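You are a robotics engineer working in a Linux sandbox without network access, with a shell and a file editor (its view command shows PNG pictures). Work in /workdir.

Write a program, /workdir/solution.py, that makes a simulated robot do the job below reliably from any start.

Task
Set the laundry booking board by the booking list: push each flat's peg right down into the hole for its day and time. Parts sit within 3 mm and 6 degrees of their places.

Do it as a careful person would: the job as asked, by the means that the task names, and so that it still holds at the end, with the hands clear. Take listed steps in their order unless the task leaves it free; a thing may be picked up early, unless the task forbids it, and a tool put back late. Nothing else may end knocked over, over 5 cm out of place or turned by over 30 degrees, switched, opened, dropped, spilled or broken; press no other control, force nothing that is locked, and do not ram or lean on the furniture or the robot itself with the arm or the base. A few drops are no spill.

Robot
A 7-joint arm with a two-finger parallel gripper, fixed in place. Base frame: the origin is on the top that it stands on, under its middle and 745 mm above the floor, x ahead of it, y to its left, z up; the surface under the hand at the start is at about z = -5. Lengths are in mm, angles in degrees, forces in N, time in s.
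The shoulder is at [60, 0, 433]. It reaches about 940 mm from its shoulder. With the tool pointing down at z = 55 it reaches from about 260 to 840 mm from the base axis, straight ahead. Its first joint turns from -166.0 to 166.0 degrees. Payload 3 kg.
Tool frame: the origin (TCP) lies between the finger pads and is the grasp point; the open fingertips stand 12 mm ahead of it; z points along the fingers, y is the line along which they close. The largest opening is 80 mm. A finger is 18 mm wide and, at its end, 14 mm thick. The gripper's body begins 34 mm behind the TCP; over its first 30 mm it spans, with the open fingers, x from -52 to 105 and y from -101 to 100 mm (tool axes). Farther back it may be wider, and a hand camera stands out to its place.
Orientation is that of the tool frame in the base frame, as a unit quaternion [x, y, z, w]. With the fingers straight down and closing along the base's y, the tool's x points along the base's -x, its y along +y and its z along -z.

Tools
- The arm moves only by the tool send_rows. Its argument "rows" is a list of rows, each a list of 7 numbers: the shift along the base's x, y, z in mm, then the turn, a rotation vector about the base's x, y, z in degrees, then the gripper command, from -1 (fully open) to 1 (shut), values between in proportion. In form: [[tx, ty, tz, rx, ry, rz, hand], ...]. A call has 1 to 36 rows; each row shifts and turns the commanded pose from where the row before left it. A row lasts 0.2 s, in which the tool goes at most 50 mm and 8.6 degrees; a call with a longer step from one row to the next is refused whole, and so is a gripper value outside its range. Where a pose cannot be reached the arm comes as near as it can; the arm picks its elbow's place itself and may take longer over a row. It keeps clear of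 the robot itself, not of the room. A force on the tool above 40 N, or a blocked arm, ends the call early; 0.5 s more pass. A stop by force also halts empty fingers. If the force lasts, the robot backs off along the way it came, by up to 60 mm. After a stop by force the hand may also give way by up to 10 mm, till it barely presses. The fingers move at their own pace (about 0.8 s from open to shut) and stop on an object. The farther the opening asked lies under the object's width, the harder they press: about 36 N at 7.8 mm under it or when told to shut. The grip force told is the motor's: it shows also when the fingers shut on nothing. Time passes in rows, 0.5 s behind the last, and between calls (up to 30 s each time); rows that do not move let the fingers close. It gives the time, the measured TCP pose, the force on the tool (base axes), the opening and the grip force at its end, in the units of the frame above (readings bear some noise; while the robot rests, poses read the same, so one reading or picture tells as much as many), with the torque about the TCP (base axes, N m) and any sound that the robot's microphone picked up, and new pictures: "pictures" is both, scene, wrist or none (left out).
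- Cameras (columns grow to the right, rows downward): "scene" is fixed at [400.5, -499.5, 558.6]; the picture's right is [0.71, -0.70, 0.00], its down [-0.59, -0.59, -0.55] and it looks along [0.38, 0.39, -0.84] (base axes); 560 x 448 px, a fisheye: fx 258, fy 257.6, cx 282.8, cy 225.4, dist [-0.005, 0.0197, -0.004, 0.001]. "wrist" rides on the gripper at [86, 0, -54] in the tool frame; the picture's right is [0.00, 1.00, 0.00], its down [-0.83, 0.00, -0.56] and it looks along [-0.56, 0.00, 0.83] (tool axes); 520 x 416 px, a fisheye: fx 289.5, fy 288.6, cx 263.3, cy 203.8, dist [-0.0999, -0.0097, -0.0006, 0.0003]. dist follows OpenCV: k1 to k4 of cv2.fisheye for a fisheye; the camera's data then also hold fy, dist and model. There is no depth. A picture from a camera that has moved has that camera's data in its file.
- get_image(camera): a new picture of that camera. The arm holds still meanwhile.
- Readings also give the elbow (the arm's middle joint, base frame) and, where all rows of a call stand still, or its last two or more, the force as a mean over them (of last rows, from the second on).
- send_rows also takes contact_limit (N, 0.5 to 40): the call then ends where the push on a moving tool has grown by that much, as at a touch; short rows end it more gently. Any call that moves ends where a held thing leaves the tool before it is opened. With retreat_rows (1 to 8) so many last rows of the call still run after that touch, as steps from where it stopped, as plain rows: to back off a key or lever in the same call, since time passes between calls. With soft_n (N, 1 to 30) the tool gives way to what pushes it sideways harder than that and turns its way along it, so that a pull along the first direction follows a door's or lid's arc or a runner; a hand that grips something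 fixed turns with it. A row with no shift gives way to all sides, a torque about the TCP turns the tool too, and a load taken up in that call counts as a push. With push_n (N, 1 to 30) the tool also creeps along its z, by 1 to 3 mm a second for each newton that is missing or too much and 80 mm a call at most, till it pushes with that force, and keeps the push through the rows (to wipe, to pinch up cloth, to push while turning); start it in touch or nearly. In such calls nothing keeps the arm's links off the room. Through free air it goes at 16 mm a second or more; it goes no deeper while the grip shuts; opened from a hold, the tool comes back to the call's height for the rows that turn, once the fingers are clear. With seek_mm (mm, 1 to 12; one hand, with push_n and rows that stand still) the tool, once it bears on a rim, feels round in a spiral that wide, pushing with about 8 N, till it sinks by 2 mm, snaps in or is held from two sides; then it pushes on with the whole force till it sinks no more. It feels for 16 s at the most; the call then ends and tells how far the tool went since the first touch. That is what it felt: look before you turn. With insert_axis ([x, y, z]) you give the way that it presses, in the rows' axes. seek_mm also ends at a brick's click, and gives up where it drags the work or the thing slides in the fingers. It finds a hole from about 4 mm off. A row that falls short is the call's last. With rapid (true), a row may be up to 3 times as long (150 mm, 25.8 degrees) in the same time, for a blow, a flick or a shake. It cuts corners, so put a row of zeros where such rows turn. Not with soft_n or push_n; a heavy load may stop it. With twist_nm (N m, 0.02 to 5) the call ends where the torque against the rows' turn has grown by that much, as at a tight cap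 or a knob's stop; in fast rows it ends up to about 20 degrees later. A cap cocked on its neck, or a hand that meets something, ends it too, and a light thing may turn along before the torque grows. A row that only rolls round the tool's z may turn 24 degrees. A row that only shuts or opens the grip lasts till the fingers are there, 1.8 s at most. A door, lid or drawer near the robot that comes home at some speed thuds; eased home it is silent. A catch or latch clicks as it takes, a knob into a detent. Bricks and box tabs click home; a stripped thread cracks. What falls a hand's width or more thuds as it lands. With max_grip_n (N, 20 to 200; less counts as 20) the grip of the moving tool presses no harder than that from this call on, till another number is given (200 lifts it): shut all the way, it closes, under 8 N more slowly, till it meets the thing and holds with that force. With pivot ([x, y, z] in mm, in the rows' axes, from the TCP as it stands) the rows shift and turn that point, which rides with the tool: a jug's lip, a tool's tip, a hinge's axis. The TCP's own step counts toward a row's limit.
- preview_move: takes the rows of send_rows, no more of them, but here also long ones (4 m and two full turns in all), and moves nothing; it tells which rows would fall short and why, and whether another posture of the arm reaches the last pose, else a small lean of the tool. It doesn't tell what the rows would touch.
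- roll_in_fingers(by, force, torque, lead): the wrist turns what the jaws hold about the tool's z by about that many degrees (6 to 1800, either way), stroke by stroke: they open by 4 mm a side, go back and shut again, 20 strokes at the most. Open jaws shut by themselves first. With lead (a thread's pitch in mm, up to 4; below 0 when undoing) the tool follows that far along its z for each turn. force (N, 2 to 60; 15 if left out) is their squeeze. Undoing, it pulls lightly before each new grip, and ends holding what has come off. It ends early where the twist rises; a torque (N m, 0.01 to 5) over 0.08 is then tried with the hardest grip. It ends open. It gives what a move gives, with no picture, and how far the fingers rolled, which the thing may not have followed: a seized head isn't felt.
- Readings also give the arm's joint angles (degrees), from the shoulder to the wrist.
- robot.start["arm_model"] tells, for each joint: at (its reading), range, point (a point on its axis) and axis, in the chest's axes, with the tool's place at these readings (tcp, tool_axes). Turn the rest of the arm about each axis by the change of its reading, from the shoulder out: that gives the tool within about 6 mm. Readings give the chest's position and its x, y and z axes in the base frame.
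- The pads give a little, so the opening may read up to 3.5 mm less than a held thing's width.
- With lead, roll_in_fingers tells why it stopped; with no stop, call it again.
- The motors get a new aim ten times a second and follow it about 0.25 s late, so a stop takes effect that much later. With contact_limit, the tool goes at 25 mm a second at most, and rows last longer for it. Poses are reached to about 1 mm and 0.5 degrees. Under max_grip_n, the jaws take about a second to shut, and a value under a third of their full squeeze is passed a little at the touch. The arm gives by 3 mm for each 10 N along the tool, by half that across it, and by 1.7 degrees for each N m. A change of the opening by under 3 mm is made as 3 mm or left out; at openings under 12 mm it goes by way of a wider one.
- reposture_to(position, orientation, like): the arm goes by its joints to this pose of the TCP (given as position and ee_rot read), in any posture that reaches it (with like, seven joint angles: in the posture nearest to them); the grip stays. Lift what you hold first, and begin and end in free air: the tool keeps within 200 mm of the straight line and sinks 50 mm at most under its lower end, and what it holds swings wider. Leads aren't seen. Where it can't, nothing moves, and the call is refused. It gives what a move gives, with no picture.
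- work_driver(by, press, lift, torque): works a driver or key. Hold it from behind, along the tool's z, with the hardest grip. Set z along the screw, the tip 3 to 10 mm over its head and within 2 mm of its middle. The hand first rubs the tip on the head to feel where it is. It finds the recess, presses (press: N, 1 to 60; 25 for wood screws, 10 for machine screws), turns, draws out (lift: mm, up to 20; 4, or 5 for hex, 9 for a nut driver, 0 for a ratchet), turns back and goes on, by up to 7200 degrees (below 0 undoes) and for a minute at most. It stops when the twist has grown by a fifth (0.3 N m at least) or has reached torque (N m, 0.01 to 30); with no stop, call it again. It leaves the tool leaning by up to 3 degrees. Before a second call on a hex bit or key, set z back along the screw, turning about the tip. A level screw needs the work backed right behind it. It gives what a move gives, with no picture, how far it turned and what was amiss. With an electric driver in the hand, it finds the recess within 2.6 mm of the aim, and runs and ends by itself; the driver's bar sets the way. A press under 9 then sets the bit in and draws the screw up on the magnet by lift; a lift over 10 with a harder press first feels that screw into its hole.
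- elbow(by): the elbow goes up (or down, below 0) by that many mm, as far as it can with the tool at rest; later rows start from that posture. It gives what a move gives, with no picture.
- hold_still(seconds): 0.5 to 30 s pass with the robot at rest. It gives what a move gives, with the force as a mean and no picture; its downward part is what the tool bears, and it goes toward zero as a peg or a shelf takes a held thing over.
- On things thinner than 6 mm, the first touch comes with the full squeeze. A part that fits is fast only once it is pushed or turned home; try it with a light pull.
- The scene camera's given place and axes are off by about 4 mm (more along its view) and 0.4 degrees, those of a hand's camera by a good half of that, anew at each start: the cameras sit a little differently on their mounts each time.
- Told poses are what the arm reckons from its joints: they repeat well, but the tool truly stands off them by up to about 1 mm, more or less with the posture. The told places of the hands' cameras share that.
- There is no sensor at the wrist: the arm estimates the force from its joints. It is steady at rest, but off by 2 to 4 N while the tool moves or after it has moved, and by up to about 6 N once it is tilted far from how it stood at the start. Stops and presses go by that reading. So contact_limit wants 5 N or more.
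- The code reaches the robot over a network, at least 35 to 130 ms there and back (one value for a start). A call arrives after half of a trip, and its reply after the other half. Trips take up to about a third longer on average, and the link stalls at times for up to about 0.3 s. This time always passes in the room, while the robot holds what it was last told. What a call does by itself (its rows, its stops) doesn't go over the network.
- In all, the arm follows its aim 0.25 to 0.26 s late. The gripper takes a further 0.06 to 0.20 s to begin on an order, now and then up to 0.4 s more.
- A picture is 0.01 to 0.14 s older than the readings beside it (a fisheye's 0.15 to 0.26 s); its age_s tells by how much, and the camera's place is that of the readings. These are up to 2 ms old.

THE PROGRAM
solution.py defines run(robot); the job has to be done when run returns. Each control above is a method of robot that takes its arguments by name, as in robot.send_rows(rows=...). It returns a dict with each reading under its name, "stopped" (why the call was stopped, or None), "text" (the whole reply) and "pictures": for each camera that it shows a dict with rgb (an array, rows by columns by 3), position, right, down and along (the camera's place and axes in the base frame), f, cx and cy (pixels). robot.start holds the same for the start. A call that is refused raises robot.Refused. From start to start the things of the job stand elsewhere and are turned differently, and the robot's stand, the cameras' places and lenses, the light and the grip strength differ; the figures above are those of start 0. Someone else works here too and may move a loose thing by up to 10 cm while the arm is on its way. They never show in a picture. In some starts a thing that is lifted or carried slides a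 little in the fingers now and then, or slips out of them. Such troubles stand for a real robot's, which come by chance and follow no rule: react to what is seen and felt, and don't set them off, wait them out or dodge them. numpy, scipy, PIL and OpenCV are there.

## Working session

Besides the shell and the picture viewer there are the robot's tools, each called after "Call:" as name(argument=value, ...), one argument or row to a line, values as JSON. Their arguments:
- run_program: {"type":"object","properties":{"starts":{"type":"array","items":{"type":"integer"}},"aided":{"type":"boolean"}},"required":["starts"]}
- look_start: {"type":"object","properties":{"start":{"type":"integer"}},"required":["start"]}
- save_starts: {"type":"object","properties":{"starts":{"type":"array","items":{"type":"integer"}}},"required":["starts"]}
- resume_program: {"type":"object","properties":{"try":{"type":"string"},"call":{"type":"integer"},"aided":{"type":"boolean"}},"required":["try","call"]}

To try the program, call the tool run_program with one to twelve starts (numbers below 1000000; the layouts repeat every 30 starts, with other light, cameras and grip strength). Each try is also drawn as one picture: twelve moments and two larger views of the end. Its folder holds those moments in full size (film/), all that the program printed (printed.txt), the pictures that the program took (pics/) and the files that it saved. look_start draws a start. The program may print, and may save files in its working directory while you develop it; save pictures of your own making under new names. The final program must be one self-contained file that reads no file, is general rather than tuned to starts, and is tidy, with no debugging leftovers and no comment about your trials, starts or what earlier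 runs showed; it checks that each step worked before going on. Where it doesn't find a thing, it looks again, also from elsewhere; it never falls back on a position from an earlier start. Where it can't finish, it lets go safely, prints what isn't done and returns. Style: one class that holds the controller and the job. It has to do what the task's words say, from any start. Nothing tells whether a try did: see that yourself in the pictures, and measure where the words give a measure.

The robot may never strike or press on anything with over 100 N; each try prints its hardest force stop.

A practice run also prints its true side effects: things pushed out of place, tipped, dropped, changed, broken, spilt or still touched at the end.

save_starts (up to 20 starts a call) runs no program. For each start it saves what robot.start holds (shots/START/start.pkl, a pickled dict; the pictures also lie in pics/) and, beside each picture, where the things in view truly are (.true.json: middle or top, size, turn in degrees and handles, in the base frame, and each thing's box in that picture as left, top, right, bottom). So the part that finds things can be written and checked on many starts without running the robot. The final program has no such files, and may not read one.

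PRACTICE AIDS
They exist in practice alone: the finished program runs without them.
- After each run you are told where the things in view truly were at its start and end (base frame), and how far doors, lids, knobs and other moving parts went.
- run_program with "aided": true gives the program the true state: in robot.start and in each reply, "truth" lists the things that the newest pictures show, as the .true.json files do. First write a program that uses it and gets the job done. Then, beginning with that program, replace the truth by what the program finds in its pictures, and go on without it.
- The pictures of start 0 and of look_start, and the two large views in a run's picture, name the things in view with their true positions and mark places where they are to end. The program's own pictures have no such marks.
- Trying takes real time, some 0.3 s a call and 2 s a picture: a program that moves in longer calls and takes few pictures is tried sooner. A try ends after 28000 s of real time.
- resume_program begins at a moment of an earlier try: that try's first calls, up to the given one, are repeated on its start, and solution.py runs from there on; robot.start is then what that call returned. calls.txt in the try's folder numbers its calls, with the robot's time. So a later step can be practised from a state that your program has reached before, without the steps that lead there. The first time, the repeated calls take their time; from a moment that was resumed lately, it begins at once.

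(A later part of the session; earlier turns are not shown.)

Call:
run_program(
  starts=[241,274,305,340,373,407,440,473,505,538,546,581],
)

```text
start 241: the program ran to its end; ended at 809 s after 495 calls; force stops 0; side effects: none; picture: runs/028_start241/film.png
truly, at the start (base frame, mm): booking board middle [523.0, 241.0, 11.0], turned 135.0 degrees; red booking peg middle [698.0, -19.0, 24.0], turned 130.0 degrees; yellow booking peg middle [430.0, 482.0, 16.0], turned 89.0 degrees; blue booking peg middle [732.0, 93.0, 24.0], turned 130.0 degrees; green booking peg middle [748.0, 22.0, 24.0], turned 130.0 degrees; white booking peg middle [254.0, 452.0, 24.0], turned 140.0 degrees; orange booking peg middle [228.0, 348.0, 8.0], turned -46.0 degrees; black booking peg middle [830.0, 26.0, 16.0], turned 41.0 degrees; pink booking peg middle [297.0, 502.0, 24.0], turned 140.0 degrees; purple booking peg middle [356.0, 388.0, 8.0], turned 43.0 degrees; brown booking peg middle [604.0, -11.0, 8.0], turned -39.0 degrees; booking list middle [344.0, 77.0, 128.0], turned 138.0 degrees; brown peg block middle [727.0, 47.0, 10.0], turned 130.0 degrees; beige peg block middle [300.0, 456.0, 10.0], turned 140.0 degrees
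truly, at the end (base frame, mm): booking board middle [523.0, 241.0, 11.0], turned 135.0 degrees; red booking peg middle [555.0, 316.0, 26.0], turned -172.0 degrees; yellow booking peg middle [577.0, 141.0, 26.0], turned 51.0 degrees; blue booking peg middle [453.0, 343.0, 26.0], turned 171.0 degrees; green booking peg middle [621.0, 250.0, 26.0], turned 168.0 degrees; white booking peg middle [382.0, 337.0, 26.0], turned 114.0 degrees; orange booking peg middle [550.0, 246.0, 26.0], turned -58.0 degrees; black booking peg middle [447.0, 272.0, 26.0], turned 57.0 degrees; pink booking peg middle [458.0, 413.0, 26.0], turned 111.0 degrees; purple booking peg middle [616.0, 180.0, 26.0], turned -121.0 degrees; brown booking peg middle [479.0, 239.0, 26.0], turned -96.0 degrees; booking list middle [344.0, 77.0, 128.0], turned 138.0 degrees; brown peg block middle [727.0, 47.0, 10.0], turned 130.0 degrees; beige peg block middle [300.0, 456.0, 10.0], turned 140.0 degrees
The board is set by the list.

start 274: the program ran to its end; ended at 607 s after 384 calls; force stops 0; side effects: none; picture: runs/028_start274/film.png
truly, at the start (base frame, mm): booking board middle [416.0, 325.0, 16.0], turned -3.0 degrees; red booking peg middle [26.0, 398.0, 21.0], turned 104.0 degrees; yellow booking peg middle [668.0, 245.0, 29.0], turned 0.0 degrees; blue booking peg middle [148.0, 270.0, 29.0], turned -6.0 degrees; green booking peg middle [88.0, 309.0, 29.0], turned -6.0 degrees; white booking peg middle [773.0, 329.0, 21.0], turned 104.0 degrees; orange booking peg middle [668.0, 375.0, 29.0], turned 0.0 degrees; black booking peg middle [81.0, 245.0, 29.0], turned -6.0 degrees; pink booking peg middle [752.0, 121.0, 21.0], turned -73.0 degrees;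 purple booking peg middle [668.0, 310.0, 29.0], turned 0.0 degrees; brown booking peg middle [183.0, 464.0, 21.0], turned -14.0 degrees
truly, at the end (base frame, mm): booking board middle [416.0, 325.0, 16.0], turned -3.0 degrees; red booking peg middle [442.0, 247.0, 31.0], turned 39.0 degrees; yellow booking peg middle [310.0, 363.0, 31.0], turned 40.0 degrees; blue booking peg middle [537.0, 297.0, 31.0], turned -61.0 degrees; green booking peg middle [350.0, 252.0, 31.0], turned -51.0 degrees; white booking peg middle [586.0, 348.0, 31.0], turned 104.0 degrees; orange booking peg middle [399.0, 304.0, 31.0], turned 0.0 degrees; black booking peg middle [494.0, 353.0, 31.0], turned -97.0 degrees; pink booking peg middle [580.0, 240.0, 31.0], turned 105.0 degrees; purple booking peg middle [307.0, 309.0, 31.0], turned 27.0 degrees; brown booking peg middle [447.0, 355.0, 31.0], turned -143.0 degrees; booking list middle [394.0, 572.0, 133.0], turned -1.0 degrees; beige peg block middle [700.0, 310.0, 15.0], turned 0.0 degrees; brown peg block middle [120.0, 306.0, 15.0], turned -6.0 degrees
The board is set by the list.

start 305: the program ran to its end; ended at 939 s after 567 calls; force stops 0; side effects: none; picture: runs/028_start305/film.png
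truly, at the start (base frame, mm): booking board middle [449.0, 219.0, 11.0], turned 137.0 degrees; red booking peg middle [641.0, -38.0, 24.0], turned 126.0 degrees; yellow booking peg middle [319.0, 439.0, 8.0], turned -136.0 degrees; blue booking peg middle [683.0, 71.0, 24.0], turned 126.0 degrees; green booking peg middle [694.0, -1.0, 24.0], turned 126.0 degrees; white booking peg middle [165.0, 472.0, 24.0], turned 133.0 degrees; orange booking peg middle [254.0, 326.0, 16.0], turned 148.0 degrees; black booking peg middle [796.0, 89.0, 8.0], turned -42.0 degrees; pink booking peg middle [213.0, 517.0, 24.0], turned 133.0 degrees; purple booking peg middle [233.0, 448.0, 24.0], turned 133.0 degrees; brown booking peg middle [630.0, 32.0, 24.0], turned 126.0 degrees; beige peg block middle [211.0, 471.0, 10.0], turned 133.0 degrees
truly, at the end (base frame, mm): booking board middle [449.0, 219.0, 11.0], turned 137.0 degrees; red booking peg middle [479.0, 296.0, 26.0], turned -176.0 degrees; yellow booking peg middle [507.0, 123.0, 26.0], turned -163.0 degrees; blue booking peg middle [374.0, 318.0, 26.0], turned -173.0 degrees; green booking peg middle [546.0, 233.0, 26.0], turned 174.0 degrees; white booking peg middle [304.0, 310.0, 26.0], turned 103.0 degrees; orange booking peg middle [476.0, 224.0, 26.0], turned 48.0 degrees; black booking peg middle [371.0, 248.0, 26.0], turned 15.0 degrees; pink booking peg middle [377.0, 390.0, 26.0], turned 94.0 degrees; purple booking peg middle [543.0, 162.0, 26.0], turned 101.0 degrees; brown booking peg middle [405.0, 216.0, 26.0], turned 101.0 degrees; booking list middle [304.0, 22.0, 128.0], turned 136.0 degrees; brown peg block middle [675.0, 26.0, 10.0], turned 126.0 degrees; beige peg block middle [211.0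, 471.0, 10.0], turned 133.0 degrees
The board is set by the list.

start 340: the program ran to its end; ended at 632 s after 375 calls; force stops 0; side effects: none; picture: runs/028_start340/film.png
truly, at the start (base frame, mm): booking board middle [523.0, 240.0, 11.0], turned 135.0 degrees; red booking peg middle [772.0, -141.0, 16.0], turned 46.0 degrees; yellow booking peg middle [350.0, 503.0, 24.0], turned 134.0 degrees; blue booking peg middle [687.0, 84.0, 16.0], turned 121.0 degrees; green booking peg middle [758.0, -53.0, 16.0], turned -71.0 degrees; white booking peg middle [235.0, 481.0, 24.0], turned 134.0 degrees; orange booking peg middle [285.0, 337.0, 16.0], turned -152.0 degrees; black booking peg middle [906.0, -6.0, 16.0], turned 173.0 degrees; pink booking peg middle [283.0, 527.0, 24.0], turned 134.0 degrees; purple booking peg middle [303.0, 458.0, 24.0], turned 134.0 degrees; brown booking peg middle [689.0, 28.0, 24.0], turned 135.0 degrees; booking list middle [392.0, 16.0, 128.0], turned 137.0 degrees; brown peg block middle [735.0, 28.0, 10.0], turned 135.0 degrees
truly, at the end (base frame, mm): booking board middle [523.0, 240.0, 11.0], turned 135.0 degrees; red booking peg middle [557.0, 315.0, 26.0], turned 101.0 degrees; yellow booking peg middle [578.0, 141.0, 26.0], turned 134.0 degrees; blue booking peg middle [452.0, 342.0, 26.0], turned 146.0 degrees; green booking peg middle [621.0, 250.0, 26.0], turned -36.0 degrees; white booking peg middle [382.0, 337.0, 26.0], turned 111.0 degrees; orange booking peg middle [550.0, 245.0, 26.0], turned 176.0 degrees; black booking peg middle [447.0, 271.0, 26.0], turned -57.0 degrees; pink booking peg middle [458.0, 413.0, 26.0], turned 99.0 degrees; purple booking peg middle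 [615.0, 180.0, 26.0], turned 101.0 degrees; brown booking peg middle [480.0, 239.0, 26.0], turned 163.0 degrees; beige peg block middle [281.0, 481.0, 10.0], turned 134.0 degrees; booking list middle [392.0, 16.0, 128.0], turned 137.0 degrees
The board is set by the list.

start 373: the program ran to its end; ended at 949 s after 572 calls; force stops 0; side effects: none; picture: runs/028_start373/film.png
truly, at the start (base frame, mm): booking board middle [478.0, 190.0, 11.0], turned 134.0 degrees; red booking peg middle [676.0, -61.0, 24.0], turned 128.0 degrees; yellow booking peg middle [358.0, 428.0, 24.0], turned 133.0 degrees; blue booking peg middle [713.0, 50.0, 24.0], turned 128.0 degrees; green booking peg middle [727.0, -21.0, 24.0], turned 128.0 degrees; white booking peg middle [172.0, 493.0, 16.0], turned 147.0 degrees; orange booking peg middle [161.0, 288.0, 16.0], turned -165.0 degrees; black booking peg middle [778.0, 19.0, 24.0], turned 128.0 degrees; pink booking peg middle [291.0, 453.0, 24.0], turned 133.0 degrees; purple booking peg middle [311.0, 384.0, 24.0], turned 133.0 degrees; brown booking peg middle [661.0, 9.0, 24.0], turned 128.0 degrees; booking list middle [375.0, -38.0, 128.0], turned 135.0 degrees; brown peg block middle [707.0, 4.0, 10.0], turned 128.0 degrees; beige peg block middle [289.0, 407.0, 10.0], turned 133.0 degrees
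truly, at the end (base frame, mm): booking board middle [478.0, 190.0, 11.0], turned 134.0 degrees; red booking peg middle [512.0, 264.0, 26.0], turned 166.0 degrees; yellow booking peg middle [531.0, 91.0, 26.0], turned 88.0 degrees; blue booking peg middle [409.0, 293.0, 26.0], turned 166.0 degrees; green booking peg middle [576.0, 199.0, 26.0], turned 176.0 degrees; white booking peg middle [339.0, 287.0, 26.0], turned 172.0 degrees; orange booking peg middle [505.0, 193.0, 26.0], turned 75.0 degrees; black booking peg middle [403.0, 221.0, 26.0], turned 156.0 degrees; pink booking peg middle [415.0, 362.0, 26.0], turned 113.0 degrees; purple booking peg middle [570.0, 128.0, 26.0], turned 91.0 degrees; brown booking peg middle [435.0, 189.0, 26.0], turned 156.0 degrees; beige peg block middle [289.0, 407.0, 10.0], turned 133.0 degrees; booking list middle [375.0, -38.0, 128.0], turned 135.0 degrees
The board is set by the list.

start 407: the program ran to its end; ended at 945 s after 540 calls; force stops 0; side effects: none; picture: runs/028_start407/film.png
truly, at the start (base frame, mm): booking board middle [519.0, 224.0, 11.0], turned 136.0 degrees; red booking peg middle [714.0, -47.0, 24.0], turned 145.0 degrees; yellow booking peg middle [442.0, 578.0, 16.0], turned 156.0 degrees; blue booking peg middle [719.0, 70.0, 24.0], turned 145.0 degrees; green booking peg middle [859.0, -42.0, 16.0], turned 25.0 degrees; white booking peg middle [265.0, 452.0, 24.0], turned 135.0 degrees; orange booking peg middle [288.0, 384.0, 24.0], turned 135.0 degrees; black booking peg middle [789.0, 59.0, 24.0], turned 145.0 degrees; pink booking peg middle [331.0, 576.0, 16.0], turned 50.0 degrees; purple booking peg middle [334.0, 430.0, 24.0], turned 135.0 degrees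; brown booking peg middle [681.0, 16.0, 24.0], turned 145.0 degrees; booking list middle [331.0, 84.0, 128.0], turned 134.0 degrees; beige peg block middle [311.0, 453.0, 10.0], turned 135.0 degrees
truly, at the end (base frame, mm): booking board middle [519.0, 224.0, 11.0], turned 136.0 degrees; red booking peg middle [551.0, 300.0, 26.0], turned -174.0 degrees; yellow booking peg middle [574.0, 126.0, 26.0], turned -124.0 degrees; blue booking peg middle [447.0, 326.0, 26.0], turned -178.0 degrees; green booking peg middle [616.0, 235.0, 26.0], turned 129.0 degrees; white booking peg middle [377.0, 319.0, 26.0], turned 112.0 degrees; orange booking peg middle [546.0, 229.0, 26.0], turned 113.0 degrees; black booking peg middle [442.0, 255.0, 26.0], turned 172.0 degrees; pink booking peg middle [453.0, 396.0, 26.0], turned 63.0 degrees; purple booking peg middle [612.0, 164.0, 26.0], turned 110.0 degrees; brown booking peg middle [476.0, 222.0, 26.0], turned 173.0 degrees; booking list middle [331.0, 84.0, 128.0], turned 134.0 degrees; beige peg block middle [311.0, 453.0, 10.0], turned 135.0 degrees
The board is set by the list.

start 440: the program ran to its end; ended at 3204 s after 1779 calls; force stops 0; side effects: none; picture: runs/028_start440/film.png
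truly, at the start (base frame, mm): booking board middle [476.0, -209.0, 11.0], turned 87.0 degrees; red booking peg middle [433.0, -542.0, 24.0], turned 94.0 degrees; yellow booking peg middle [665.0, 70.0, 16.0], turned -20.0 degrees; blue booking peg middle [668.0, -469.0, 16.0], turned 165.0 degrees; green booking peg middle [498.0, -538.0, 24.0], turned 94.0 degrees; white booking peg middle [306.0, 147.0, 16.0], turned 109.0 degrees; orange booking peg middle [383.0, 63.0, 16.0], turned 173.0 degrees; black booking peg middle [563.0, -533.0, 24.0], turned 94.0 degrees; pink booking peg middle [504.0, 195.0, 8.0], turned -172.0 degrees; purple booking peg middle [490.0, 68.0, 24.0], turned 90.0 degrees; brown booking peg middle [461.0, -476.0, 24.0], turned 94.0 degrees; booking list middle [228.0, -203.0, 128.0], turned 90.0 degrees; beige peg block middle [490.0, 100.0, 10.0], turned 90.0 degrees; brown peg block middle [496.0, -506.0, 10.0], turned 94.0 degrees
truly, at the end (base frame, mm): booking board middle [476.0, -209.0, 11.0], turned 87.0 degrees; red booking peg middle [554.0, -182.0, 26.0], turned 134.0 degrees; yellow booking peg middle [439.0, -315.0, 26.0], turned -99.0 degrees; blue booking peg middle [504.0, -89.0, 26.0], turned 175.0 degrees; green booking peg middle [549.0, -274.0, 26.0], turned 131.0 degrees; white booking peg middle [414.0, 190.0, 8.0], turned -70.0 degrees; orange booking peg middle [498.0, -226.0, 26.0], turned 129.0 degrees; black booking peg middle [447.0, -131.0, 26.0], turned 119.0 degrees; pink booking peg middle [559.0, -45.0, 26.0], turned -125.0 degrees; purple booking peg middle [494.0, -318.0, 26.0], turned 96.0 degrees; brown booking peg middle [445.0, -178.0, 26.0], turned 101.0 degrees; booking list middle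 [228.0, -203.0, 128.0], turned 90.0 degrees
Not done: these pegs are not in their holes: white

start 473: the program ran to its end; ended at 825 s after 518 calls; force stops 0; side effects: none; picture: runs/028_start473/film.png
truly, at the start (base frame, mm): booking board middle [552.0, 204.0, 11.0], turned 134.0 degrees; red booking peg middle [747.0, -135.0, 16.0], turned 179.0 degrees; yellow booking peg middle [415.0, 441.0, 24.0], turned 135.0 degrees; green booking peg middle [793.0, -29.0, 24.0], turned 135.0 degrees; white booking peg middle [300.0, 417.0, 24.0], turned 135.0 degrees; orange booking peg middle [320.0, 268.0, 8.0], turned 167.0 degrees; black booking peg middle [856.0, 96.0, 8.0], turned 133.0 degrees; pink booking peg middle [256.0, 542.0, 16.0], turned -170.0 degrees; purple booking peg middle [369.0, 395.0, 24.0], turned 135.0 degrees; brown booking peg middle [694.0, 20.0, 16.0], turned 69.0 degrees; beige peg block middle [346.0, 417.0, 10.0], turned 135.0 degrees; booking list middle [352.0, 64.0, 128.0], turned 136.0 degrees
truly, at the end (base frame, mm): booking board middle [552.0, 204.0, 11.0], turned 134.0 degrees; red booking peg middle [586.0, 278.0, 26.0], turned -159.0 degrees; yellow booking peg middle [604.0, 104.0, 26.0], turned 130.0 degrees; blue booking peg middle [483.0, 307.0, 26.0], turned 154.0 degrees; green booking peg middle [649.0, 212.0, 26.0], turned 165.0 degrees; white booking peg middle [412.0, 303.0, 26.0], turned 115.0 degrees; orange booking peg middle [579.0, 208.0, 26.0], turned -159.0 degrees; black booking peg middle [476.0, 237.0, 26.0], turned -156.0 degrees; pink booking peg middle [490.0, 378.0, 26.0], turned 70.0 degrees; purple booking peg middle [642.0, 141.0, 26.0], turned 123.0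 degrees; brown booking peg middle [508.0, 204.0, 26.0], turned 104.0 degrees; booking list middle [352.0, 64.0, 128.0], turned 136.0 degrees
The board is set by the list.

start 505: the program ran to its end; ended at 598 s after 374 calls; force stops 0; side effects: none; picture: runs/028_start505/film.png
truly, at the start (base frame, mm): booking board middle [523.0, 241.0, 11.0], turned 135.0 degrees; red booking peg middle [675.0, -99.0, 16.0], turned 86.0 degrees; yellow booking peg middle [379.0, 476.0, 24.0], turned 135.0 degrees; blue booking peg middle [738.0, 84.0, 24.0], turned 132.0 degrees; green booking peg middle [757.0, 15.0, 24.0], turned 132.0 degrees; white booking peg middle [265.0, 452.0, 24.0], turned 135.0 degrees; orange booking peg middle [256.0, 355.0, 16.0], turned -148.0 degrees; black booking peg middle [805.0, 59.0, 24.0], turned 132.0 degrees; pink booking peg middle [393.0, 620.0, 16.0], turned -133.0 degrees; purple booking peg middle [379.0, 407.0, 13.0], turned -108.0 degrees; brown booking peg middle [689.0, 40.0, 24.0], turned 132.0 degrees; booking list middle [385.0, 36.0, 128.0], turned 135.0 degrees; beige peg block middle [311.0, 453.0, 10.0], turned 135.0 degrees
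truly, at the end (base frame, mm): booking board middle [523.0, 241.0, 11.0], turned 135.0 degrees; red booking peg middle [556.0, 316.0, 26.0], turned 108.0 degrees; yellow booking peg middle [577.0, 142.0, 26.0], turned 136.0 degrees; blue booking peg middle [452.0, 343.0, 26.0], turned 173.0 degrees; green booking peg middle [621.0, 251.0, 26.0], turned 173.0 degrees; white booking peg middle [382.0, 337.0, 26.0], turned 115.0 degrees; orange booking peg middle [550.0, 244.0, 26.0], turned 177.0 degrees; black booking peg middle [447.0, 272.0, 26.0], turned 107.0 degrees; pink booking peg middle [458.0, 413.0, 26.0], turned 22.0 degrees; purple booking peg middle [616.0, 180.0, 26.0], turned -49.0 degrees; brown booking peg middle [480.0, 239.0, 26.0], turned 156.0 degrees; booking list middle [385.0, 36.0, 128.0], turned 135.0 degrees; brown peg block middle [735.0, 39.0, 10.0], turned 132.0 degrees; beige peg block middle [311.0, 453.0, 10.0], turned 135.0 degrees
The board is set by the list.

start 538: the program ran to its end; ended at 694 s after 429 calls; force stops 0; side effects: none; picture: runs/028_start538/film.png
truly, at the start (base frame, mm): booking board middle [496.0, 321.0, 16.0], turned -2.0 degrees; red booking peg middle [168.0, 375.0, 29.0], turned 0.0 degrees; yellow booking peg middle [738.0, 184.0, 13.0], turned -178.0 degrees; blue booking peg middle [232.0, 277.0, 29.0], turned 0.0 degrees; green booking peg middle [168.0, 310.0, 29.0], turned 0.0 degrees; white booking peg middle [810.0, 347.0, 29.0], turned -2.0 degrees; orange booking peg middle [748.0, 381.0, 29.0], turned -2.0 degrees; black booking peg middle [205.0, 203.0, 21.0], turned 180.0 degrees; pink booking peg middle [811.0, 178.0, 21.0], turned -162.0 degrees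; purple booking peg middle [745.0, 316.0, 29.0], turned -2.0 degrees; brown booking peg middle [239.0, 417.0, 21.0], turned 102.0 degrees; booking list middle [520.0, 557.0, 133.0], turned -1.0 degrees; brown peg block middle [200.0, 310.0, 15.0], turned 0.0 degrees
truly, at the end (base frame, mm): booking board middle [496.0, 321.0, 16.0], turned -2.0 degrees; red booking peg middle [524.0, 244.0, 31.0], turned 0.0 degrees; yellow booking peg middle [389.0, 356.0, 31.0], turned 152.0 degrees; blue booking peg middle [617.0, 296.0, 31.0], turned -45.0 degrees; green booking peg middle [432.0, 247.0, 31.0], turned -41.0 degrees; white booking peg middle [665.0, 349.0, 31.0], turned 10.0 degrees; orange booking peg middle [479.0, 299.0, 31.0], turned 27.0 degrees; black booking peg middle [573.0, 351.0, 31.0], turned 9.0 degrees; pink booking peg middle [662.0, 240.0, 31.0], turned 168.0 degrees; purple booking peg middle [387.0, 303.0, 31.0], turned 3.0 degrees; brown booking peg middle [527.0, 353.0, 31.0], turned 32.0 degrees; booking list middle [520.0, 557.0, 133.0], turned -1.0 degrees
The board is set by the list.

start 546: the program ran to its end; ended at 762 s after 437 calls; force stops 0; side effects: none; picture: runs/028_start546/film.png
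truly, at the start (base frame, mm): booking board middle [418.0, 276.0, 11.0], turned 135.0 degrees; red booking peg middle [615.0, -16.0, 24.0], turned 136.0 degrees; yellow booking peg middle [329.0, 545.0, 8.0], turned 136.0 degrees; blue booking peg middle [575.0, 108.0, 16.0], turned 175.0 degrees; green booking peg middle [660.0, 31.0, 24.0], turned 136.0 degrees; white booking peg middle [100.0, 441.0, 16.0], turned 66.0 degrees; orange booking peg middle [182.0, 419.0, 24.0], turned 135.0 degrees; black booking peg middle [705.0, 77.0, 24.0], turned 136.0 degrees; pink booking peg middle [166.0, 553.0, 16.0], turned 2.0 degrees; purple booking peg middle [228.0, 465.0, 24.0], turned 135.0 degrees; beige peg block middle [205.0, 488.0, 10.0], turned 135.0 degrees; booking list middle [300.0, 101.0, 128.0], turned 135.0 degrees
truly, at the end (base frame, mm): booking board middle [418.0, 276.0, 11.0], turned 135.0 degrees; red booking peg middle [450.0, 350.0, 26.0], turned 175.0 degrees; yellow booking peg middle [472.0, 177.0, 26.0], turned -98.0 degrees; blue booking peg middle [347.0, 378.0, 26.0], turned -153.0 degrees; green booking peg middle [515.0, 286.0, 26.0], turned 176.0 degrees; white booking peg middle [276.0, 372.0, 26.0], turned 31.0 degrees; orange booking peg middle [445.0, 280.0, 26.0], turned 95.0 degrees; black booking peg middle [341.0, 307.0, 26.0], turned 169.0 degrees; pink booking peg middle [353.0, 448.0, 26.0], turned -32.0 degrees; purple booking peg middle [509.0, 214.0, 26.0], turned 85.0 degrees; brown booking peg middle [374.0, 274.0, 26.0], turned 167.0 degrees; booking list middle [300.0, 101.0, 128.0], turned 135.0 degrees; beige peg block middle [205.0, 488.0, 10.0], turned 135.0 degrees
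The board is set by the list.

start 581: the program did not end by itself; ended at 418 s after 235 calls; force stops 0; side effects: none; picture: runs/028_start581/film.png
truly, at the start (base frame, mm): booking board middle [523.0, 216.0, 11.0], turned 136.0 degrees; red booking peg middle [718.0, -58.0, 24.0], turned 140.0 degrees; yellow booking peg middle [421.0, 594.0, 16.0], turned -177.0 degrees; blue booking peg middle [731.0, 58.0, 24.0], turned 140.0 degrees; green booking peg middle [759.0, -9.0, 24.0], turned 140.0 degrees; white booking peg middle [250.0, 527.0, 8.0], turned -133.0 degrees; orange booking peg middle [288.0, 384.0, 24.0], turned 135.0 degrees; black booking peg middle [891.0, -26.0, 16.0], turned -48.0 degrees; pink booking peg middle [316.0, 571.0, 16.0], turned -177.0 degrees; purple booking peg middle [374.0, 383.0, 8.0], turned -133.0 degrees; brown booking peg middle [689.0, 7.0, 24.0], turned 140.0 degrees; booking list middle [311.0, 93.0, 128.0], turned 135.0 degrees
truly, at the end (base frame, mm): booking board middle [523.0, 216.0, 11.0], turned 136.0 degrees; red booking peg middle [577.0, -203.0, 8.0], turned 125.0 degrees; yellow booking peg middle [421.0, 594.0, 16.0], turned -177.0 degrees; blue booking peg middle [731.0, 58.0, 24.0], turned 140.0 degrees; green booking peg middle [620.0, 227.0, 26.0], turned 174.0 degrees; white booking peg middle [250.0, 527.0, 8.0], turned -133.0 degrees; orange booking peg middle [550.0, 220.0, 26.0], turned 87.0 degrees; black booking peg middle [891.0, -26.0, 16.0], turned -48.0 degrees; pink booking peg middle [316.0, 571.0, 16.0], turned -177.0 degrees; purple booking peg middle [374.0, 383.0, 8.0], turned -133.0 degrees; brown booking peg middle [479.0, 214.0, 26.0],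 turned 165.0 degrees; beige peg block middle [311.0, 453.0, 10.0], turned 135.0 degrees; booking list middle [311.0, 93.0, 128.0], turned 135.0 degrees
```

```bash
cd /workdir && ls runs | tail -20 && ls runs/028_start581 && cat runs/028_start581/printed.txt && tail -30 runs/028_start581/calls.txt
```

```text
026_start144
026_start148
026_start149
026_start156
027_start178
027_start186
027_start208
027_start216
028_start241
028_start274
028_start305
028_start340
028_start373
028_start407
028_start440
028_start473
028_start505
028_start538
028_start546
028_start581
calls.txt
film
film.png
pics
printed.txt
solution.py
206 340.0 s get_image
207 341.5 s reposture_to
208 341.6 s get_image
209 343.8 s reposture_to
210 344.9 s reposture_to
211 345.0 s get_image
212 346.4 s reposture_to
213 347.6 s reposture_to
214 347.7 s get_image
215 350.0 s reposture_to
216 351.5 s reposture_to
217 351.6 s get_image
218 353.8 s reposture_to
219 355.1 s reposture_to
220 356.4 s reposture_to
221 356.5 s get_image
222 359.3 s reposture_to
223 360.6 s reposture_to
224 361.9 s reposture_to
225 363.3 s reposture_to
226 364.6 s reposture_to
227 365.9 s reposture_to
228 367.2 s reposture_to
229 368.6 s reposture_to
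230 369.9 s reposture_to
231 371.2 s reposture_to
232 371.3 s get_image
233 402.7 s reposture_to
234 417.1 s reposture_to
235 418.4 s reposture_to
```

```bash
cd /workdir && wc -l src/* && cat runs/028_start440/printed.txt && ls runs/028_start440/pics | wc -l
```

```text
   78 src/00_head.py
  202 src/10_geom.py
  167 src/20_view.py
  102 src/22_list.py
  170 src/24_things.py
  124 src/26_pegs.py
  101 src/28_grasps.py
   19 src/30_class.py
  259 src/40_motion.py
  224 src/50_see.py
  290 src/60_job.py
 1736 total
Not done: these pegs are not in their holes: white
856
```

```bash
cd /workdir && cat src/00_head.py src/10_geom.py src/20_view.py
```

```text
"""Sets the laundry booking board by the booking list.

The hand camera finds the board, the list, the peg blocks and the pegs, and the list is read by
matching its words with the board's headings. A peg that lies or stands on its head is turned
upright over free table, a quarter turn at a time; an upright one is pushed into its hole.
Lengths are in mm, angles in degrees, forces in N. A pose is a 4 x 4 matrix in the base frame.
"""
import itertools
from types import SimpleNamespace

import cv2
import numpy as np
from scipy.optimize import least_squares, linear_sum_assignment
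from scipy.spatial.transform import Rotation

UP = np.array([0.0, 0.0, 1.0])

# The arm: modified Denavit-Hartenberg rows (a, d, alpha), the last one leading to the tool.
LINKS = [(0, 333, 0), (0, 0, -90), (0, 316, 90), (82.5, 0, 90), (-82.5, 384, -90), (0, 0, 90), (88, 0, 90), (0, 207, 0)]
ARM_FOOT = np.array([60.0, 0.0, 100.0])
SHOULDER = np.array([60.0, 0.0, 433.0])
JOINT_SIGN = np.array([1, 1, 1, -1, 1, -1, 1.0])
JOINT_ZERO = np.array([0, 0, 0, 0, 0, 180, 45.0])
JOINT_RANGE = np.array([[-164, 164], [-99, 99], [-164, 164], [6, 174], [-164, 164], [-33, 179], [-209, 119.0]])
# Balls that wrap the links: link, centre in the link's frame, radius. The wrist's come last.
ARM_BALLS = np.array([
    (2, 0, 0, -100, 62), (2, 80, 60, 0, 58), (2, 80, 10, 0, 58), (3, 0, 0, 60, 58), (3, -80, 95, 0, 62),
    (4, 0, 0, -220, 60), (4, 0, 50, -180, 50), (4, 0, 80, -140, 36), (4, 0, 85, -100, 36), (4, 0, 90, -55, 38),
    (4, 0, 75, 0, 58), (5, 0, 0, 0, 58), (5, 85, 30, 0, 58), (5, 85, -10, 0, 56), (6, 0, 0, 75, 50),
    (6, 42, 42, 85, 36)], float)
WRIST_BALLS = 6
CAMERA_AT = np.array([86.0, 0.0, -54.0])
CAMERA_RAY = np.array([-0.42, 0.0, 0.9075])  # the middle of the part of the picture that the hand leaves free
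CAMERA_DOWN_TILT = 25.0                      # the tool's tilt at which that ray points straight down
ARM_MARGIN, WAY_MARGIN = 8.0, 12.0           # the room kept by the links, and by the hand on its way

# The things. Board and block frames lie on the table under their middles; y runs up the board's print.
BOARD_SIZE = np.array([390.0, 220.0, 32.0])
BLOCK_SIZE = np.array([120.0, 186.0, 30.0])
DAYS = ("MON", "TUE", "WED", "THU", "FRI", "SAT", "SUN")
TIMES = ("7-12", "12-17", "17-22")
HOLE_X = -108.0 + 46.0 * np.arange(len(DAYS))
HOLE_Y = 32.0 - 54.0 * np.arange(len(TIMES))
HOLES = np.array([[x, y, BOARD_SIZE[2]] for x in HOLE_X for y in HOLE_Y])
LIST_SIZE = np.array([420.0, 193.0, 265.0])
LIST_LEAN = 30.0
LIST_FOOT = -100.0
DISCS = np.array([[x, 231.0 - 48 * row, 0] for x in (-172.3, 28.9) for row in range(5)])  # on the list's face, by flat
DISC_RADIUS = 20.5
# A peg's place is the middle of its head; its axis points from the stem to the head.
HEAD_RADIUS, HEAD_HALF = 13.0, 10.0
STEM_RADIUS, STEM_LENGTH = 8.0, 22.0
# Colours beside the grey table's: hue, its drift with the light, saturation and log lightness with their spreads.
# The heads of the flats' pegs come first, in the order of the list.
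COLOURS = {
    "red": (33, 1, 1.1, 0.25, -0.3, 0.55), "yellow": (77, 8, 0.85, 0.15, 0.0, 0.42),
    "blue": (-104, -4, 0.8, 0.24, -0.4, 0.55), "green": (144, 5, 0.72, 0.18, -0.3, 0.6),
    "white": (78, 10, 0.07, 0.05, 0.5, 0.35), "orange": (52, 9, 0.97, 0.21, 0.0, 0.43),
    "black": (55, 7, 0.12, 0.16, -1.6, 0.6), "pink": (19, -10, 0.4, 0.1, 0.1, 0.4),
    "purple": (-55, -10, 0.55, 0.18, -0.5, 0.55), "brown": (50, 7, 0.72, 0.14, -0.7, 0.6),
    "brass": (68, 10, 0.9, 0.14, -0.45, 0.52), "table": (0, 0, 0.0, 0.025, -0.1, 0.42),
    "dark wood": (62, 8, 0.52, 0.09, 0.15, 0.35), "pale wood": (71, 10, 0.29, 0.07, 0.25, 0.35)}
FLATS = tuple(COLOURS)[:10]
BRASS, TABLE, WOOD, ANY_HEAD, VIVID, STROKES = range(10, 16)  # the maps that follow the flats' in a view
DARK_DIGITS = ("yellow", "white", "orange", "pink")
# How far a fit may shift a peg along x, y, z and turn it about them.
STANDING, LYING, LOOSE, IN_HOLE = (5, 5, 0, 0, 0, 0), (5, 5, 0, 0, 0, 15), (5, 5, 4, 12, 12, 12), (0.4, 0.4, 0, 0, 0, 0)
GRASPED, CARRIED, SLIPPED = (1, 1, 0.2, 0, 0, 0), (0.2, 1, 1, 0, 0, 0), (3, 1, 3, 0, 6, 0)  # in the tool's frame

JOINT_LEG = 24.0                              # the most that a joint turns in one call
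HOVER = 55.0                                  # how far above a grasp or a release the hand stops to look
MOST_FAILURES = 12                            # for one peg, before it is given up
TOUCH, PUSH = 8.0, 10.0                       # the force that ends a descent, and the one that seats a peg
MAP_X, MAP_Y = np.arange(-840, 840, 6.0), np.arange(-720, 660, 6.0)  # the map of the table, about the board
SURVEY = [(-380, 120), (-380, -100), (-230, 0), (0, -230), (230, 0), (380, -100), (380, 120)]
FAR_SURVEY = [(400, 290), (480, -280), (200, -340), (-200, -340), (-480, -280), (-400, 290)]


# ---------------------------------------------------------------------------------------------- geometry

def unit(v):
    return v / (np.linalg.norm(v, axis=-1, keepdims=True) + 1e-12)


def heading(angle):
    return np.array([np.cos(np.radians(angle)), np.sin(np.radians(angle)), 0.0])


def bearing(v):
    return np.degrees(np.arctan2(v[1], v[0]))


def angle_between(a, b):
    return np.degrees(np.arccos(np.clip(np.dot(unit(a), unit(b)), -1, 1)))


def wrapped(angle):
    return (angle + 180.0) % 360.0 - 180.0


def changed(record, **values):
    return SimpleNamespace(**{**vars(record), **values})


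def make_pose(position, axes):
    pose = np.eye(4)
    pose[:3, :3], pose[:3, 3] = axes, position
    return pose


def flat_pose(x, y, z, yaw):
    return make_pose([x, y, z], np.column_stack([heading(yaw), heading(yaw + 90), UP]))


def shifted(pose, by):
    return make_pose(pose[:3, 3] + by, pose[:3, :3])


def to_world(pose, points):
    return np.asarray(points, float) @ pose[:3, :3].T + pose[:3, 3]


def to_local(pose, points):
    return (np.asarray(points, float) - pose[:3, 3]) @ pose[:3, :3]


def tool_axes(yaw, tilt):
    """The tool with its camera side toward yaw, its fingers swung that way (camera up) by tilt."""
    ahead, t = heading(yaw), np.radians(tilt)
    x, z = np.cos(t) * ahead + np.sin(t) * UP, np.sin(t) * ahead - np.cos(t) * UP
    return np.column_stack([x, np.cross(z, x), z])


def link_poses(joints):
    """The poses of the seven links and of the tool for each posture: (postures, 8, 4, 4)."""
    joints = np.atleast_2d(joints)
    angles = np.radians(np.column_stack([joints * JOINT_SIGN + JOINT_ZERO, np.full(len(joints), 135.0)]))
    pose, poses = make_pose(ARM_FOOT, np.eye(3)), []
    for (a, d, alpha), angle in zip(LINKS, angles.T):
        ca, sa = np.cos(np.radians(alpha)), np.sin(np.radians(alpha))
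        c, s, one = np.cos(angle), np.sin(angle), np.ones_like(angle)
        step = np.array([[c, -s, 0 * one, a * one], [s * ca, c * ca, -sa * one, -sa * d * one],
                         [s * sa, c * sa, ca * one, ca * d * one], [0 * one, 0 * one, 0 * one, one]])
        pose = pose @ step.transpose(2, 0, 1)
        poses.append(pose)
    return np.stack(poses, 1)


def tool_pose(joints):
    return link_poses(joints)[0, -1]


def postures_for(pose, step=3.0, margin=3.0):
    """All postures that reach a pose, in closed form, with the last joint taken in steps."""
    last = np.arange(JOINT_RANGE[6, 0] + margin, JOINT_RANGE[6, 1] - margin, step)
    wrist_side, shoulder_side = np.repeat([1, -1, 1, -1], len(last)), np.repeat([1, 1, -1, -1], len(last))
    last = np.radians(np.tile(last, 4))
    x6 = np.sin(last)[:, None] * pose[:3, 1] - np.cos(last)[:, None] * pose[:3, 0]
    y6 = -pose[:3, 2]
    reach = pose[:3, 3] + 207 * y6 - 88 * x6 - SHOULDER
    upper, fore = np.hypot(316, 82.5), np.hypot(384, 82.5)

    def dot(a, b):
        return (a * b).sum(-1)

    with np.errstate(invalid="ignore"):
        q4 = -np.arctan2(82.5 * 700, 384 * 316 - 82.5 ** 2) \
            - np.arccos((dot(reach, reach) - upper ** 2 - fore ** 2) / (2 * upper * fore))
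        c4, s4 = np.cos(q4)[:, None], np.sin(q4)[:, None]
        across, along = 316 * s4 + 82.5 * c4 - 82.5, 316 * c4 - 82.5 * s4 + 384
        u, w = dot(reach, x6), dot(reach, y6)
        q6 = np.arctan2(u, w) + wrist_side * np.arccos(along[:, 0] / np.hypot(u, w))
        c6, s6 = np.cos(q6)[:, None], np.sin(q6)[:, None]
        y4, x5 = s6 * x6 + c6 * y6, c6 * x6 - s6 * y6
        x4 = (reach - along * y4) / across
        q5 = np.arctan2(-dot(x5, np.cross(x4, y4)), dot(x5, x4))
        z3, x3 = s4 * x4 + c4 * y4, c4 * x4 - s4 * y4
        q2 = shoulder_side * np.arccos(z3[:, 2])
        q1 = np.arctan2(shoulder_side * z3[:, 1], shoulder_side * z3[:, 0])
        c1, s1 = np.cos(q1), np.sin(q1)
        q3 = np.arctan2(c1 * x3[:, 1] - s1 * x3[:, 0],
                        (c1 * x3[:, 0] + s1 * x3[:, 1]) * np.cos(q2) - np.sin(q2) * x3[:, 2])
        joints = np.degrees(np.column_stack([q1, q2, q3, -q4, q5, np.pi - q6, last]))
        joints[:, 5] = (joints[:, 5] + 90) % 360 - 90
        return joints[((joints > JOINT_RANGE[:, 0] + margin) & (joints < JOINT_RANGE[:, 1] - margin)).all(1)]


def nearest_posture(pose, joints):
    options = postures_for(pose, step=1.0, margin=1.0)
    return options[((options - joints) ** 2).sum(1).argmin()] if len(options) else None


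def box_shell(low, high, spacing):
    axes = [np.linspace(a, b, int(np.ceil((b - a) / spacing)) + 1) for a, b in zip(low, high)]
    points = np.stack(np.meshgrid(*axes), -1).reshape(-1, 3)
    return points[(np.isclose(points, low) | np.isclose(points, high)).any(1)]


def finger_points(opening):
    """Points on the finger at the tool's +y side."""
    profile = [(12, 9, 14), (6, 9, 15), (0, 9, 16), (-6, 9.5, 18), (-13, 10, 22), (-21, 10.5, 27), (-33, 10.5, 27)]
    return np.array([[x * half, opening / 2 + y * thick, z] for z, half, thick in profile
                     for x in (-1, 0, 1) for y in (0, 0.5, 1) if (x, y) != (0, 0.5) or z == 12])


def camera_points():
    along, down = np.array([-0.56, 0, 0.83]), np.array([-0.83, 0, -0.56])
    return CAMERA_AT + box_shell([-24, -15, -42], [24, 20, -5], 13) @ np.array([[0, 1, 0], down, along])


HAND_BODY = np.vstack([box_shell([-32, -101, -100], [32, 101, -34], 17),
                       box_shell([-53, -101, -75], [-52, 101, -42], 17),
                       box_shell([45, -9, -80], [75, 9, -62], 18), camera_points()])


def hand_points(opening):
    finger = finger_points(opening)
    return np.vstack([finger, finger * [1, -1, 1], HAND_BODY])


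def cross_axes(axis):
    a = unit(np.cross(axis, np.eye(3)[np.abs(axis).argmin()]))
    return a, np.cross(axis, a)


def circle(centre, axis, radius, count):
    a, b = cross_axes(axis)
    angles = np.arange(count)[:, None] * (2 * np.pi / count)
    return centre + radius * (np.cos(angles) * a + np.sin(angles) * b)


def peg_points(peg, count=12):
    rims = [(HEAD_HALF, HEAD_RADIUS), (-HEAD_HALF, HEAD_RADIUS), (-HEAD_HALF - STEM_LENGTH, STEM_RADIUS - 1.5)]
    return np.vstack([circle(peg.place + height * peg.axis, peg.axis, radius, count) for height, radius in rims])


def make_peg(place, axis):
    return SimpleNamespace(place=np.array(place, float), axis=unit(np.array(axis, float)))


def carried(pose, peg):
    return make_peg(to_world(pose, peg.place), pose[:3, :3] @ peg.axis)


def outside(*excess):
    """The signed distance to a convex shape, from how far a point lies beyond each pair of its faces."""
    excess = np.array(excess)
    return np.sqrt((np.maximum(excess, 0) ** 2).sum(0)) + np.minimum(excess.max(0), 0)


def box_distance(points, pose, size):
    x, y, z = to_local(pose, points).T
    return outside(np.abs(x) - size[0] / 2, np.abs(y) - size[1] / 2, z - size[2])


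def list_distance(points, pose):
    x, y, z = to_local(pose, points).T
    lean = np.radians(LIST_LEAN)
    front = (LIST_FOOT - y) * np.cos(lean) + z * np.sin(lean)
    return outside(np.abs(x) - LIST_SIZE[0] / 2, np.maximum.reduce([front, y - LIST_SIZE[1] / 2, z - LIST_SIZE[2]]))


def peg_distance(points, peg):
    offset = points - peg.place
    height = offset @ peg.axis
    radius = np.linalg.norm(offset - height[:, None] * peg.axis, axis=1)
    return np.minimum(outside(radius - HEAD_RADIUS, np.abs(height) - HEAD_HALF),
                      outside(radius - STEM_RADIUS, np.abs(height + HEAD_HALF + STEM_LENGTH / 2) - STEM_LENGTH / 2))


def stand_distance(points):
    """The distance to the robot's own plate, foot, first link and pole."""
    x, y, z = points.T
    return np.minimum.reduce([
        outside(np.abs(x + 26) - 175, np.abs(y - 45) - 178, np.abs(z - 88) - 13),
        outside(np.abs(x - 18) - 118, np.abs(y) - 98, z - 170),
        outside(np.hypot(x - SHOULDER[0], y) - 72, z - 500),
        np.hypot(x + 155, y - 180) - 40])


# ---------------------------------------------------------------------------------------------- pictures

def camera_pose(picture):
    axes = np.column_stack([picture["right"], picture["down"], picture["along"]])
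    return make_pose(picture["position"], Rotation.from_matrix(axes).as_matrix())


def make_view(picture, tool=None, opening=0.0, mount=None):
    """A picture with its camera's pose and lens, and a mask of the pixels that show the room."""
    view = SimpleNamespace(rgb=np.asarray(picture["rgb"], np.float32), tool=tool,
                           pose=camera_pose(picture) if tool is None else tool @ mount,
                           focal=np.array([picture["f"], picture.get("fy", picture["f"])], float),
                           centre=np.array([picture["cx"], picture["cy"]], float),
                           dist=np.array(picture.get("dist", [0, 0, 0, 0]), float))
    height, width = view.rgb.shape[:2]
    mask = np.zeros((height, width), np.uint8)
    cv2.circle(mask, (width // 2, height // 2), width // 2 - 6, 1, -1)
    if tool is not None:
        palm = pixels(view, to_world(tool, [[30, y, -34] for y in range(-100, 101, 10)]))
        cv2.fillPoly(mask, [np.int32(np.vstack([palm, [[width, height], [0, height]]]))], 0)
        for side in (1, -1):
            finger = finger_points(opening) * [1, side, 1]
            for part in (finger[finger[:, 2] >= -13], finger[finger[:, 2] <= -13]):
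                cv2.fillConvexPoly(mask, cv2.convexHull(np.int32(pixels(view, to_world(tool, part)))), 0)
    view.mask = cv2.erode(mask, np.ones((9, 9), np.uint8), borderValue=0).astype(np.float32)
    return view


def pixels(view, points, pose=None):
    local = to_local(view.pose if pose is None else pose, points)
    radius = np.hypot(local[..., 0], local[..., 1]) + 1e-9
    angle = np.minimum(np.arctan2(radius, local[..., 2]), 1.45)
    bent = angle * (1 + angle ** 2 * np.polyval(view.dist[::-1], angle ** 2))
    return local[..., :2] * (bent / radius)[..., None] * view.focal + view.centre


def sample(image, spots):
    spots = np.asarray(spots, np.float32)
    grid = spots if spots.ndim == 3 else spots.reshape(-1, 1, 2)
    return cv2.remap(image, grid, None, cv2.INTER_LINEAR).reshape(spots.shape[:-1] + image.shape[2:])


def plane_points(plane, xs, ys):
    return plane[:3, 3] + np.asarray(xs)[None, :, None] * plane[:3, 0] + np.asarray(ys)[:, None, None] * plane[:3, 1]


def flatten(view, plane, xs, ys):
    """The picture as it lies on a plane, rows along ys, and where it is valid."""
    spots = pixels(view, plane_points(plane, xs, ys))
    return sample(view.rgb, spots), sample(view.mask, spots) > 0.99


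def blurred(image, sigma):
    return cv2.GaussianBlur(image, (0, 0), sigma)


def detail(image, sigma, valid):
    """A grey picture less its mean over the valid pixels round about."""
    weight = valid.astype(np.float32)
    return (image - blurred(image * weight, sigma) / (blurred(weight, sigma) + 1e-6)) * valid


def peak(score):
    """The highest place (column, row) of a map, between its cells, and its value."""
    row, column = np.unravel_index(score.argmax(), score.shape)
    place = np.array([column, row], float)
    if 0 < row < score.shape[0] - 1 and 0 < column < score.shape[1] - 1:
        for k, (a, b, c) in enumerate((score[row, column - 1:column + 2], score[row - 1:row + 2, column])):
            place[k] += 0.5 * (a - c) / min(a - 2 * b + c, -1e-9)
    return place, score[row, column]


def best_match(image, plane, xs, ys, pattern, radius, yaws):
    """Where on the plane, and how turned, a pattern (a function of x and y) answers most to a flattened picture."""
    step = xs[1] - xs[0]
    count = int(radius / step)
    x, y = np.meshgrid(*[np.arange(-count, count + 1) * step] * 2)
    best = (-np.inf, None)
    for yaw in yaws:
        c, s = heading(yaw)[:2]
        kernel = pattern(c * x + s * y, c * y - s * x).astype(np.float32)
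        score = sum(cv2.filter2D(layer, -1, part, borderType=cv2.BORDER_CONSTANT) for layer, part in zip(image, kernel))
        place, value = peak(score)
        if value > best[0]:
            best = (value, plane @ flat_pose(xs[0] + place[0] * step, ys[0] + place[1] * step, 0, yaw))
    return best


# ---------------------------------------------------------------------------------------------- the board

def board_pattern(x, y):
    """Weights for a map of dark dots and for one of paleness."""
    dx, dy = np.abs(x[..., None] - HOLE_X).min(-1), np.abs(y[..., None] - HOLE_Y).min(-1)
    holes = np.exp(-(dx ** 2 + dy ** 2) / 50)
    edge = np.maximum(np.abs(x) - BOARD_SIZE[0] / 2, np.abs(y) - BOARD_SIZE[1] / 2)
    inside, rim, around = edge < 0, (edge < 0) & (edge > -20), (edge > 0) & (edge < 18)
    return np.array([holes / holes.sum() - inside / inside.sum(), 0.5 * (rim / rim.sum() - around / around.sum())])


def spot_board(view, table_z):
    """The board's rough pose from one picture, and how well it fits."""
    plane = flat_pose(0, 0, table_z + BOARD_SIZE[2], 0)
    xs, ys = np.arange(-400, 1000, 4.0), np.arange(-900, 900, 4.0)
    image, valid = flatten(view, plane, xs, ys)
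    light = np.log(image.mean(2) + 12)
    dots = np.clip(cv2.morphologyEx(light, cv2.MORPH_BLACKHAT, np.ones((8, 8), np.uint8)), 0, 1) * valid
    pale = np.clip(detail(light, 25, valid), -0.4, 0.4)
    value, pose = best_match([dots, pale], plane, xs, ys, board_pattern, 250, range(0, 360, 3))
    return value, shifted(pose, -BOARD_SIZE[2] * UP)


def ring_kernel(radius, step):
    reach = np.arange(-int((radius + 4) / step), int((radius + 4) / step) + 1) * step
    off = np.hypot(*np.meshgrid(reach, reach)) - radius
    kernel = off * np.exp(-off ** 2 / 2.5)
    outer, inner = np.maximum(kernel, 0), np.maximum(-kernel, 0)
    return (outer / outer.sum() - inner / inner.sum()).astype(np.float32)


def spot_holes(view, board, reach=8.0):
    """The open holes that a picture shows near where they are expected: their numbers and their pixels."""
    step, plane = 0.5, shifted(board, BOARD_SIZE[2] * UP)
    xs, ys = np.arange(-140, 200, step), np.arange(-108, 64, step)
    image, valid = flatten(view, plane, xs, ys)
    image = image / (cv2.dilate(blurred(image, 3), np.ones((61, 61), np.uint8)) + 5)
    bore = cv2.filter2D(image[..., 0], -1, ring_kernel(8.3, step))
    score = bore + cv2.filter2D(image[..., 2], -1, ring_kernel(11.5, step))
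    found, span = [], int(reach / step)
    for number, (x, y, _) in enumerate(HOLES):
        column, row = int(round((x - xs[0]) / step)), int(round((y - ys[0]) / step))
        place, value = peak(score[row - span:row + span + 1, column - span:column + span + 1])
        at = np.int32(np.round(place + [column - span, row - span]))
        window = np.s_[max(at[1] - 26, 0):at[1] + 27, max(at[0] - 26, 0):at[0] + 27]
        point = to_world(plane, [x + (place[0] - span) * step, y + (place[1] - span) * step, 0])
        steep = unit(view.pose[:3, 3] - point)[2] > 0.45
        clear = value > (0.42 if bore[at[1], at[0]] > 0.18 else 0.55)
        if clear and steep and valid[window].all() and np.abs(place - span).max() < span:
            found.append((number, pixels(view, point)))
    return np.array([n for n, _ in found], int), np.reshape([p for _, p in found], (-1, 2))


def nudge(values):
    """A small change of pose, from three shifts and a rotation vector."""
    return make_pose(values[:3], Rotation.from_rotvec(values[3:6], degrees=True).as_matrix())


def fit_board(views, board, mount, reach, whole=False):
    """The board's pose from its holes and how many of them fit; with whole, its height and the camera's mount too."""
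    seen = [spot_holes(view, board, reach) for view in views]
    spread = np.concatenate([[20, 20, 6 * whole, 0, 0, 5], whole * np.array([3, 3, 3, 0.5, 0.5, 0.5]),
                             np.full(3 * len(views), 0.35 * whole)])
    free = spread > 0

    def unpack(values):
        change = np.zeros(len(spread))
        change[free] = values * spread[free]
        return board @ nudge(change), mount @ nudge(change[6:]), change[12:].reshape(-1, 3)

    def misses(values):
        pose, seat, sways = unpack(values)
        return np.vstack([pixels(view, to_world(pose, HOLES[numbers]), shifted(view.tool @ seat, sway)) - spots
                          for view, sway, (numbers, spots) in zip(views, sways, seen)])

    values = least_squares(lambda v: np.append(misses(v) / 0.3, v), np.zeros(free.sum()), loss="soft_l1").x
    return *unpack(values)[:2], int((np.linalg.norm(misses(values), axis=1) < (1.0 if whole else 2.5)).sum())
```

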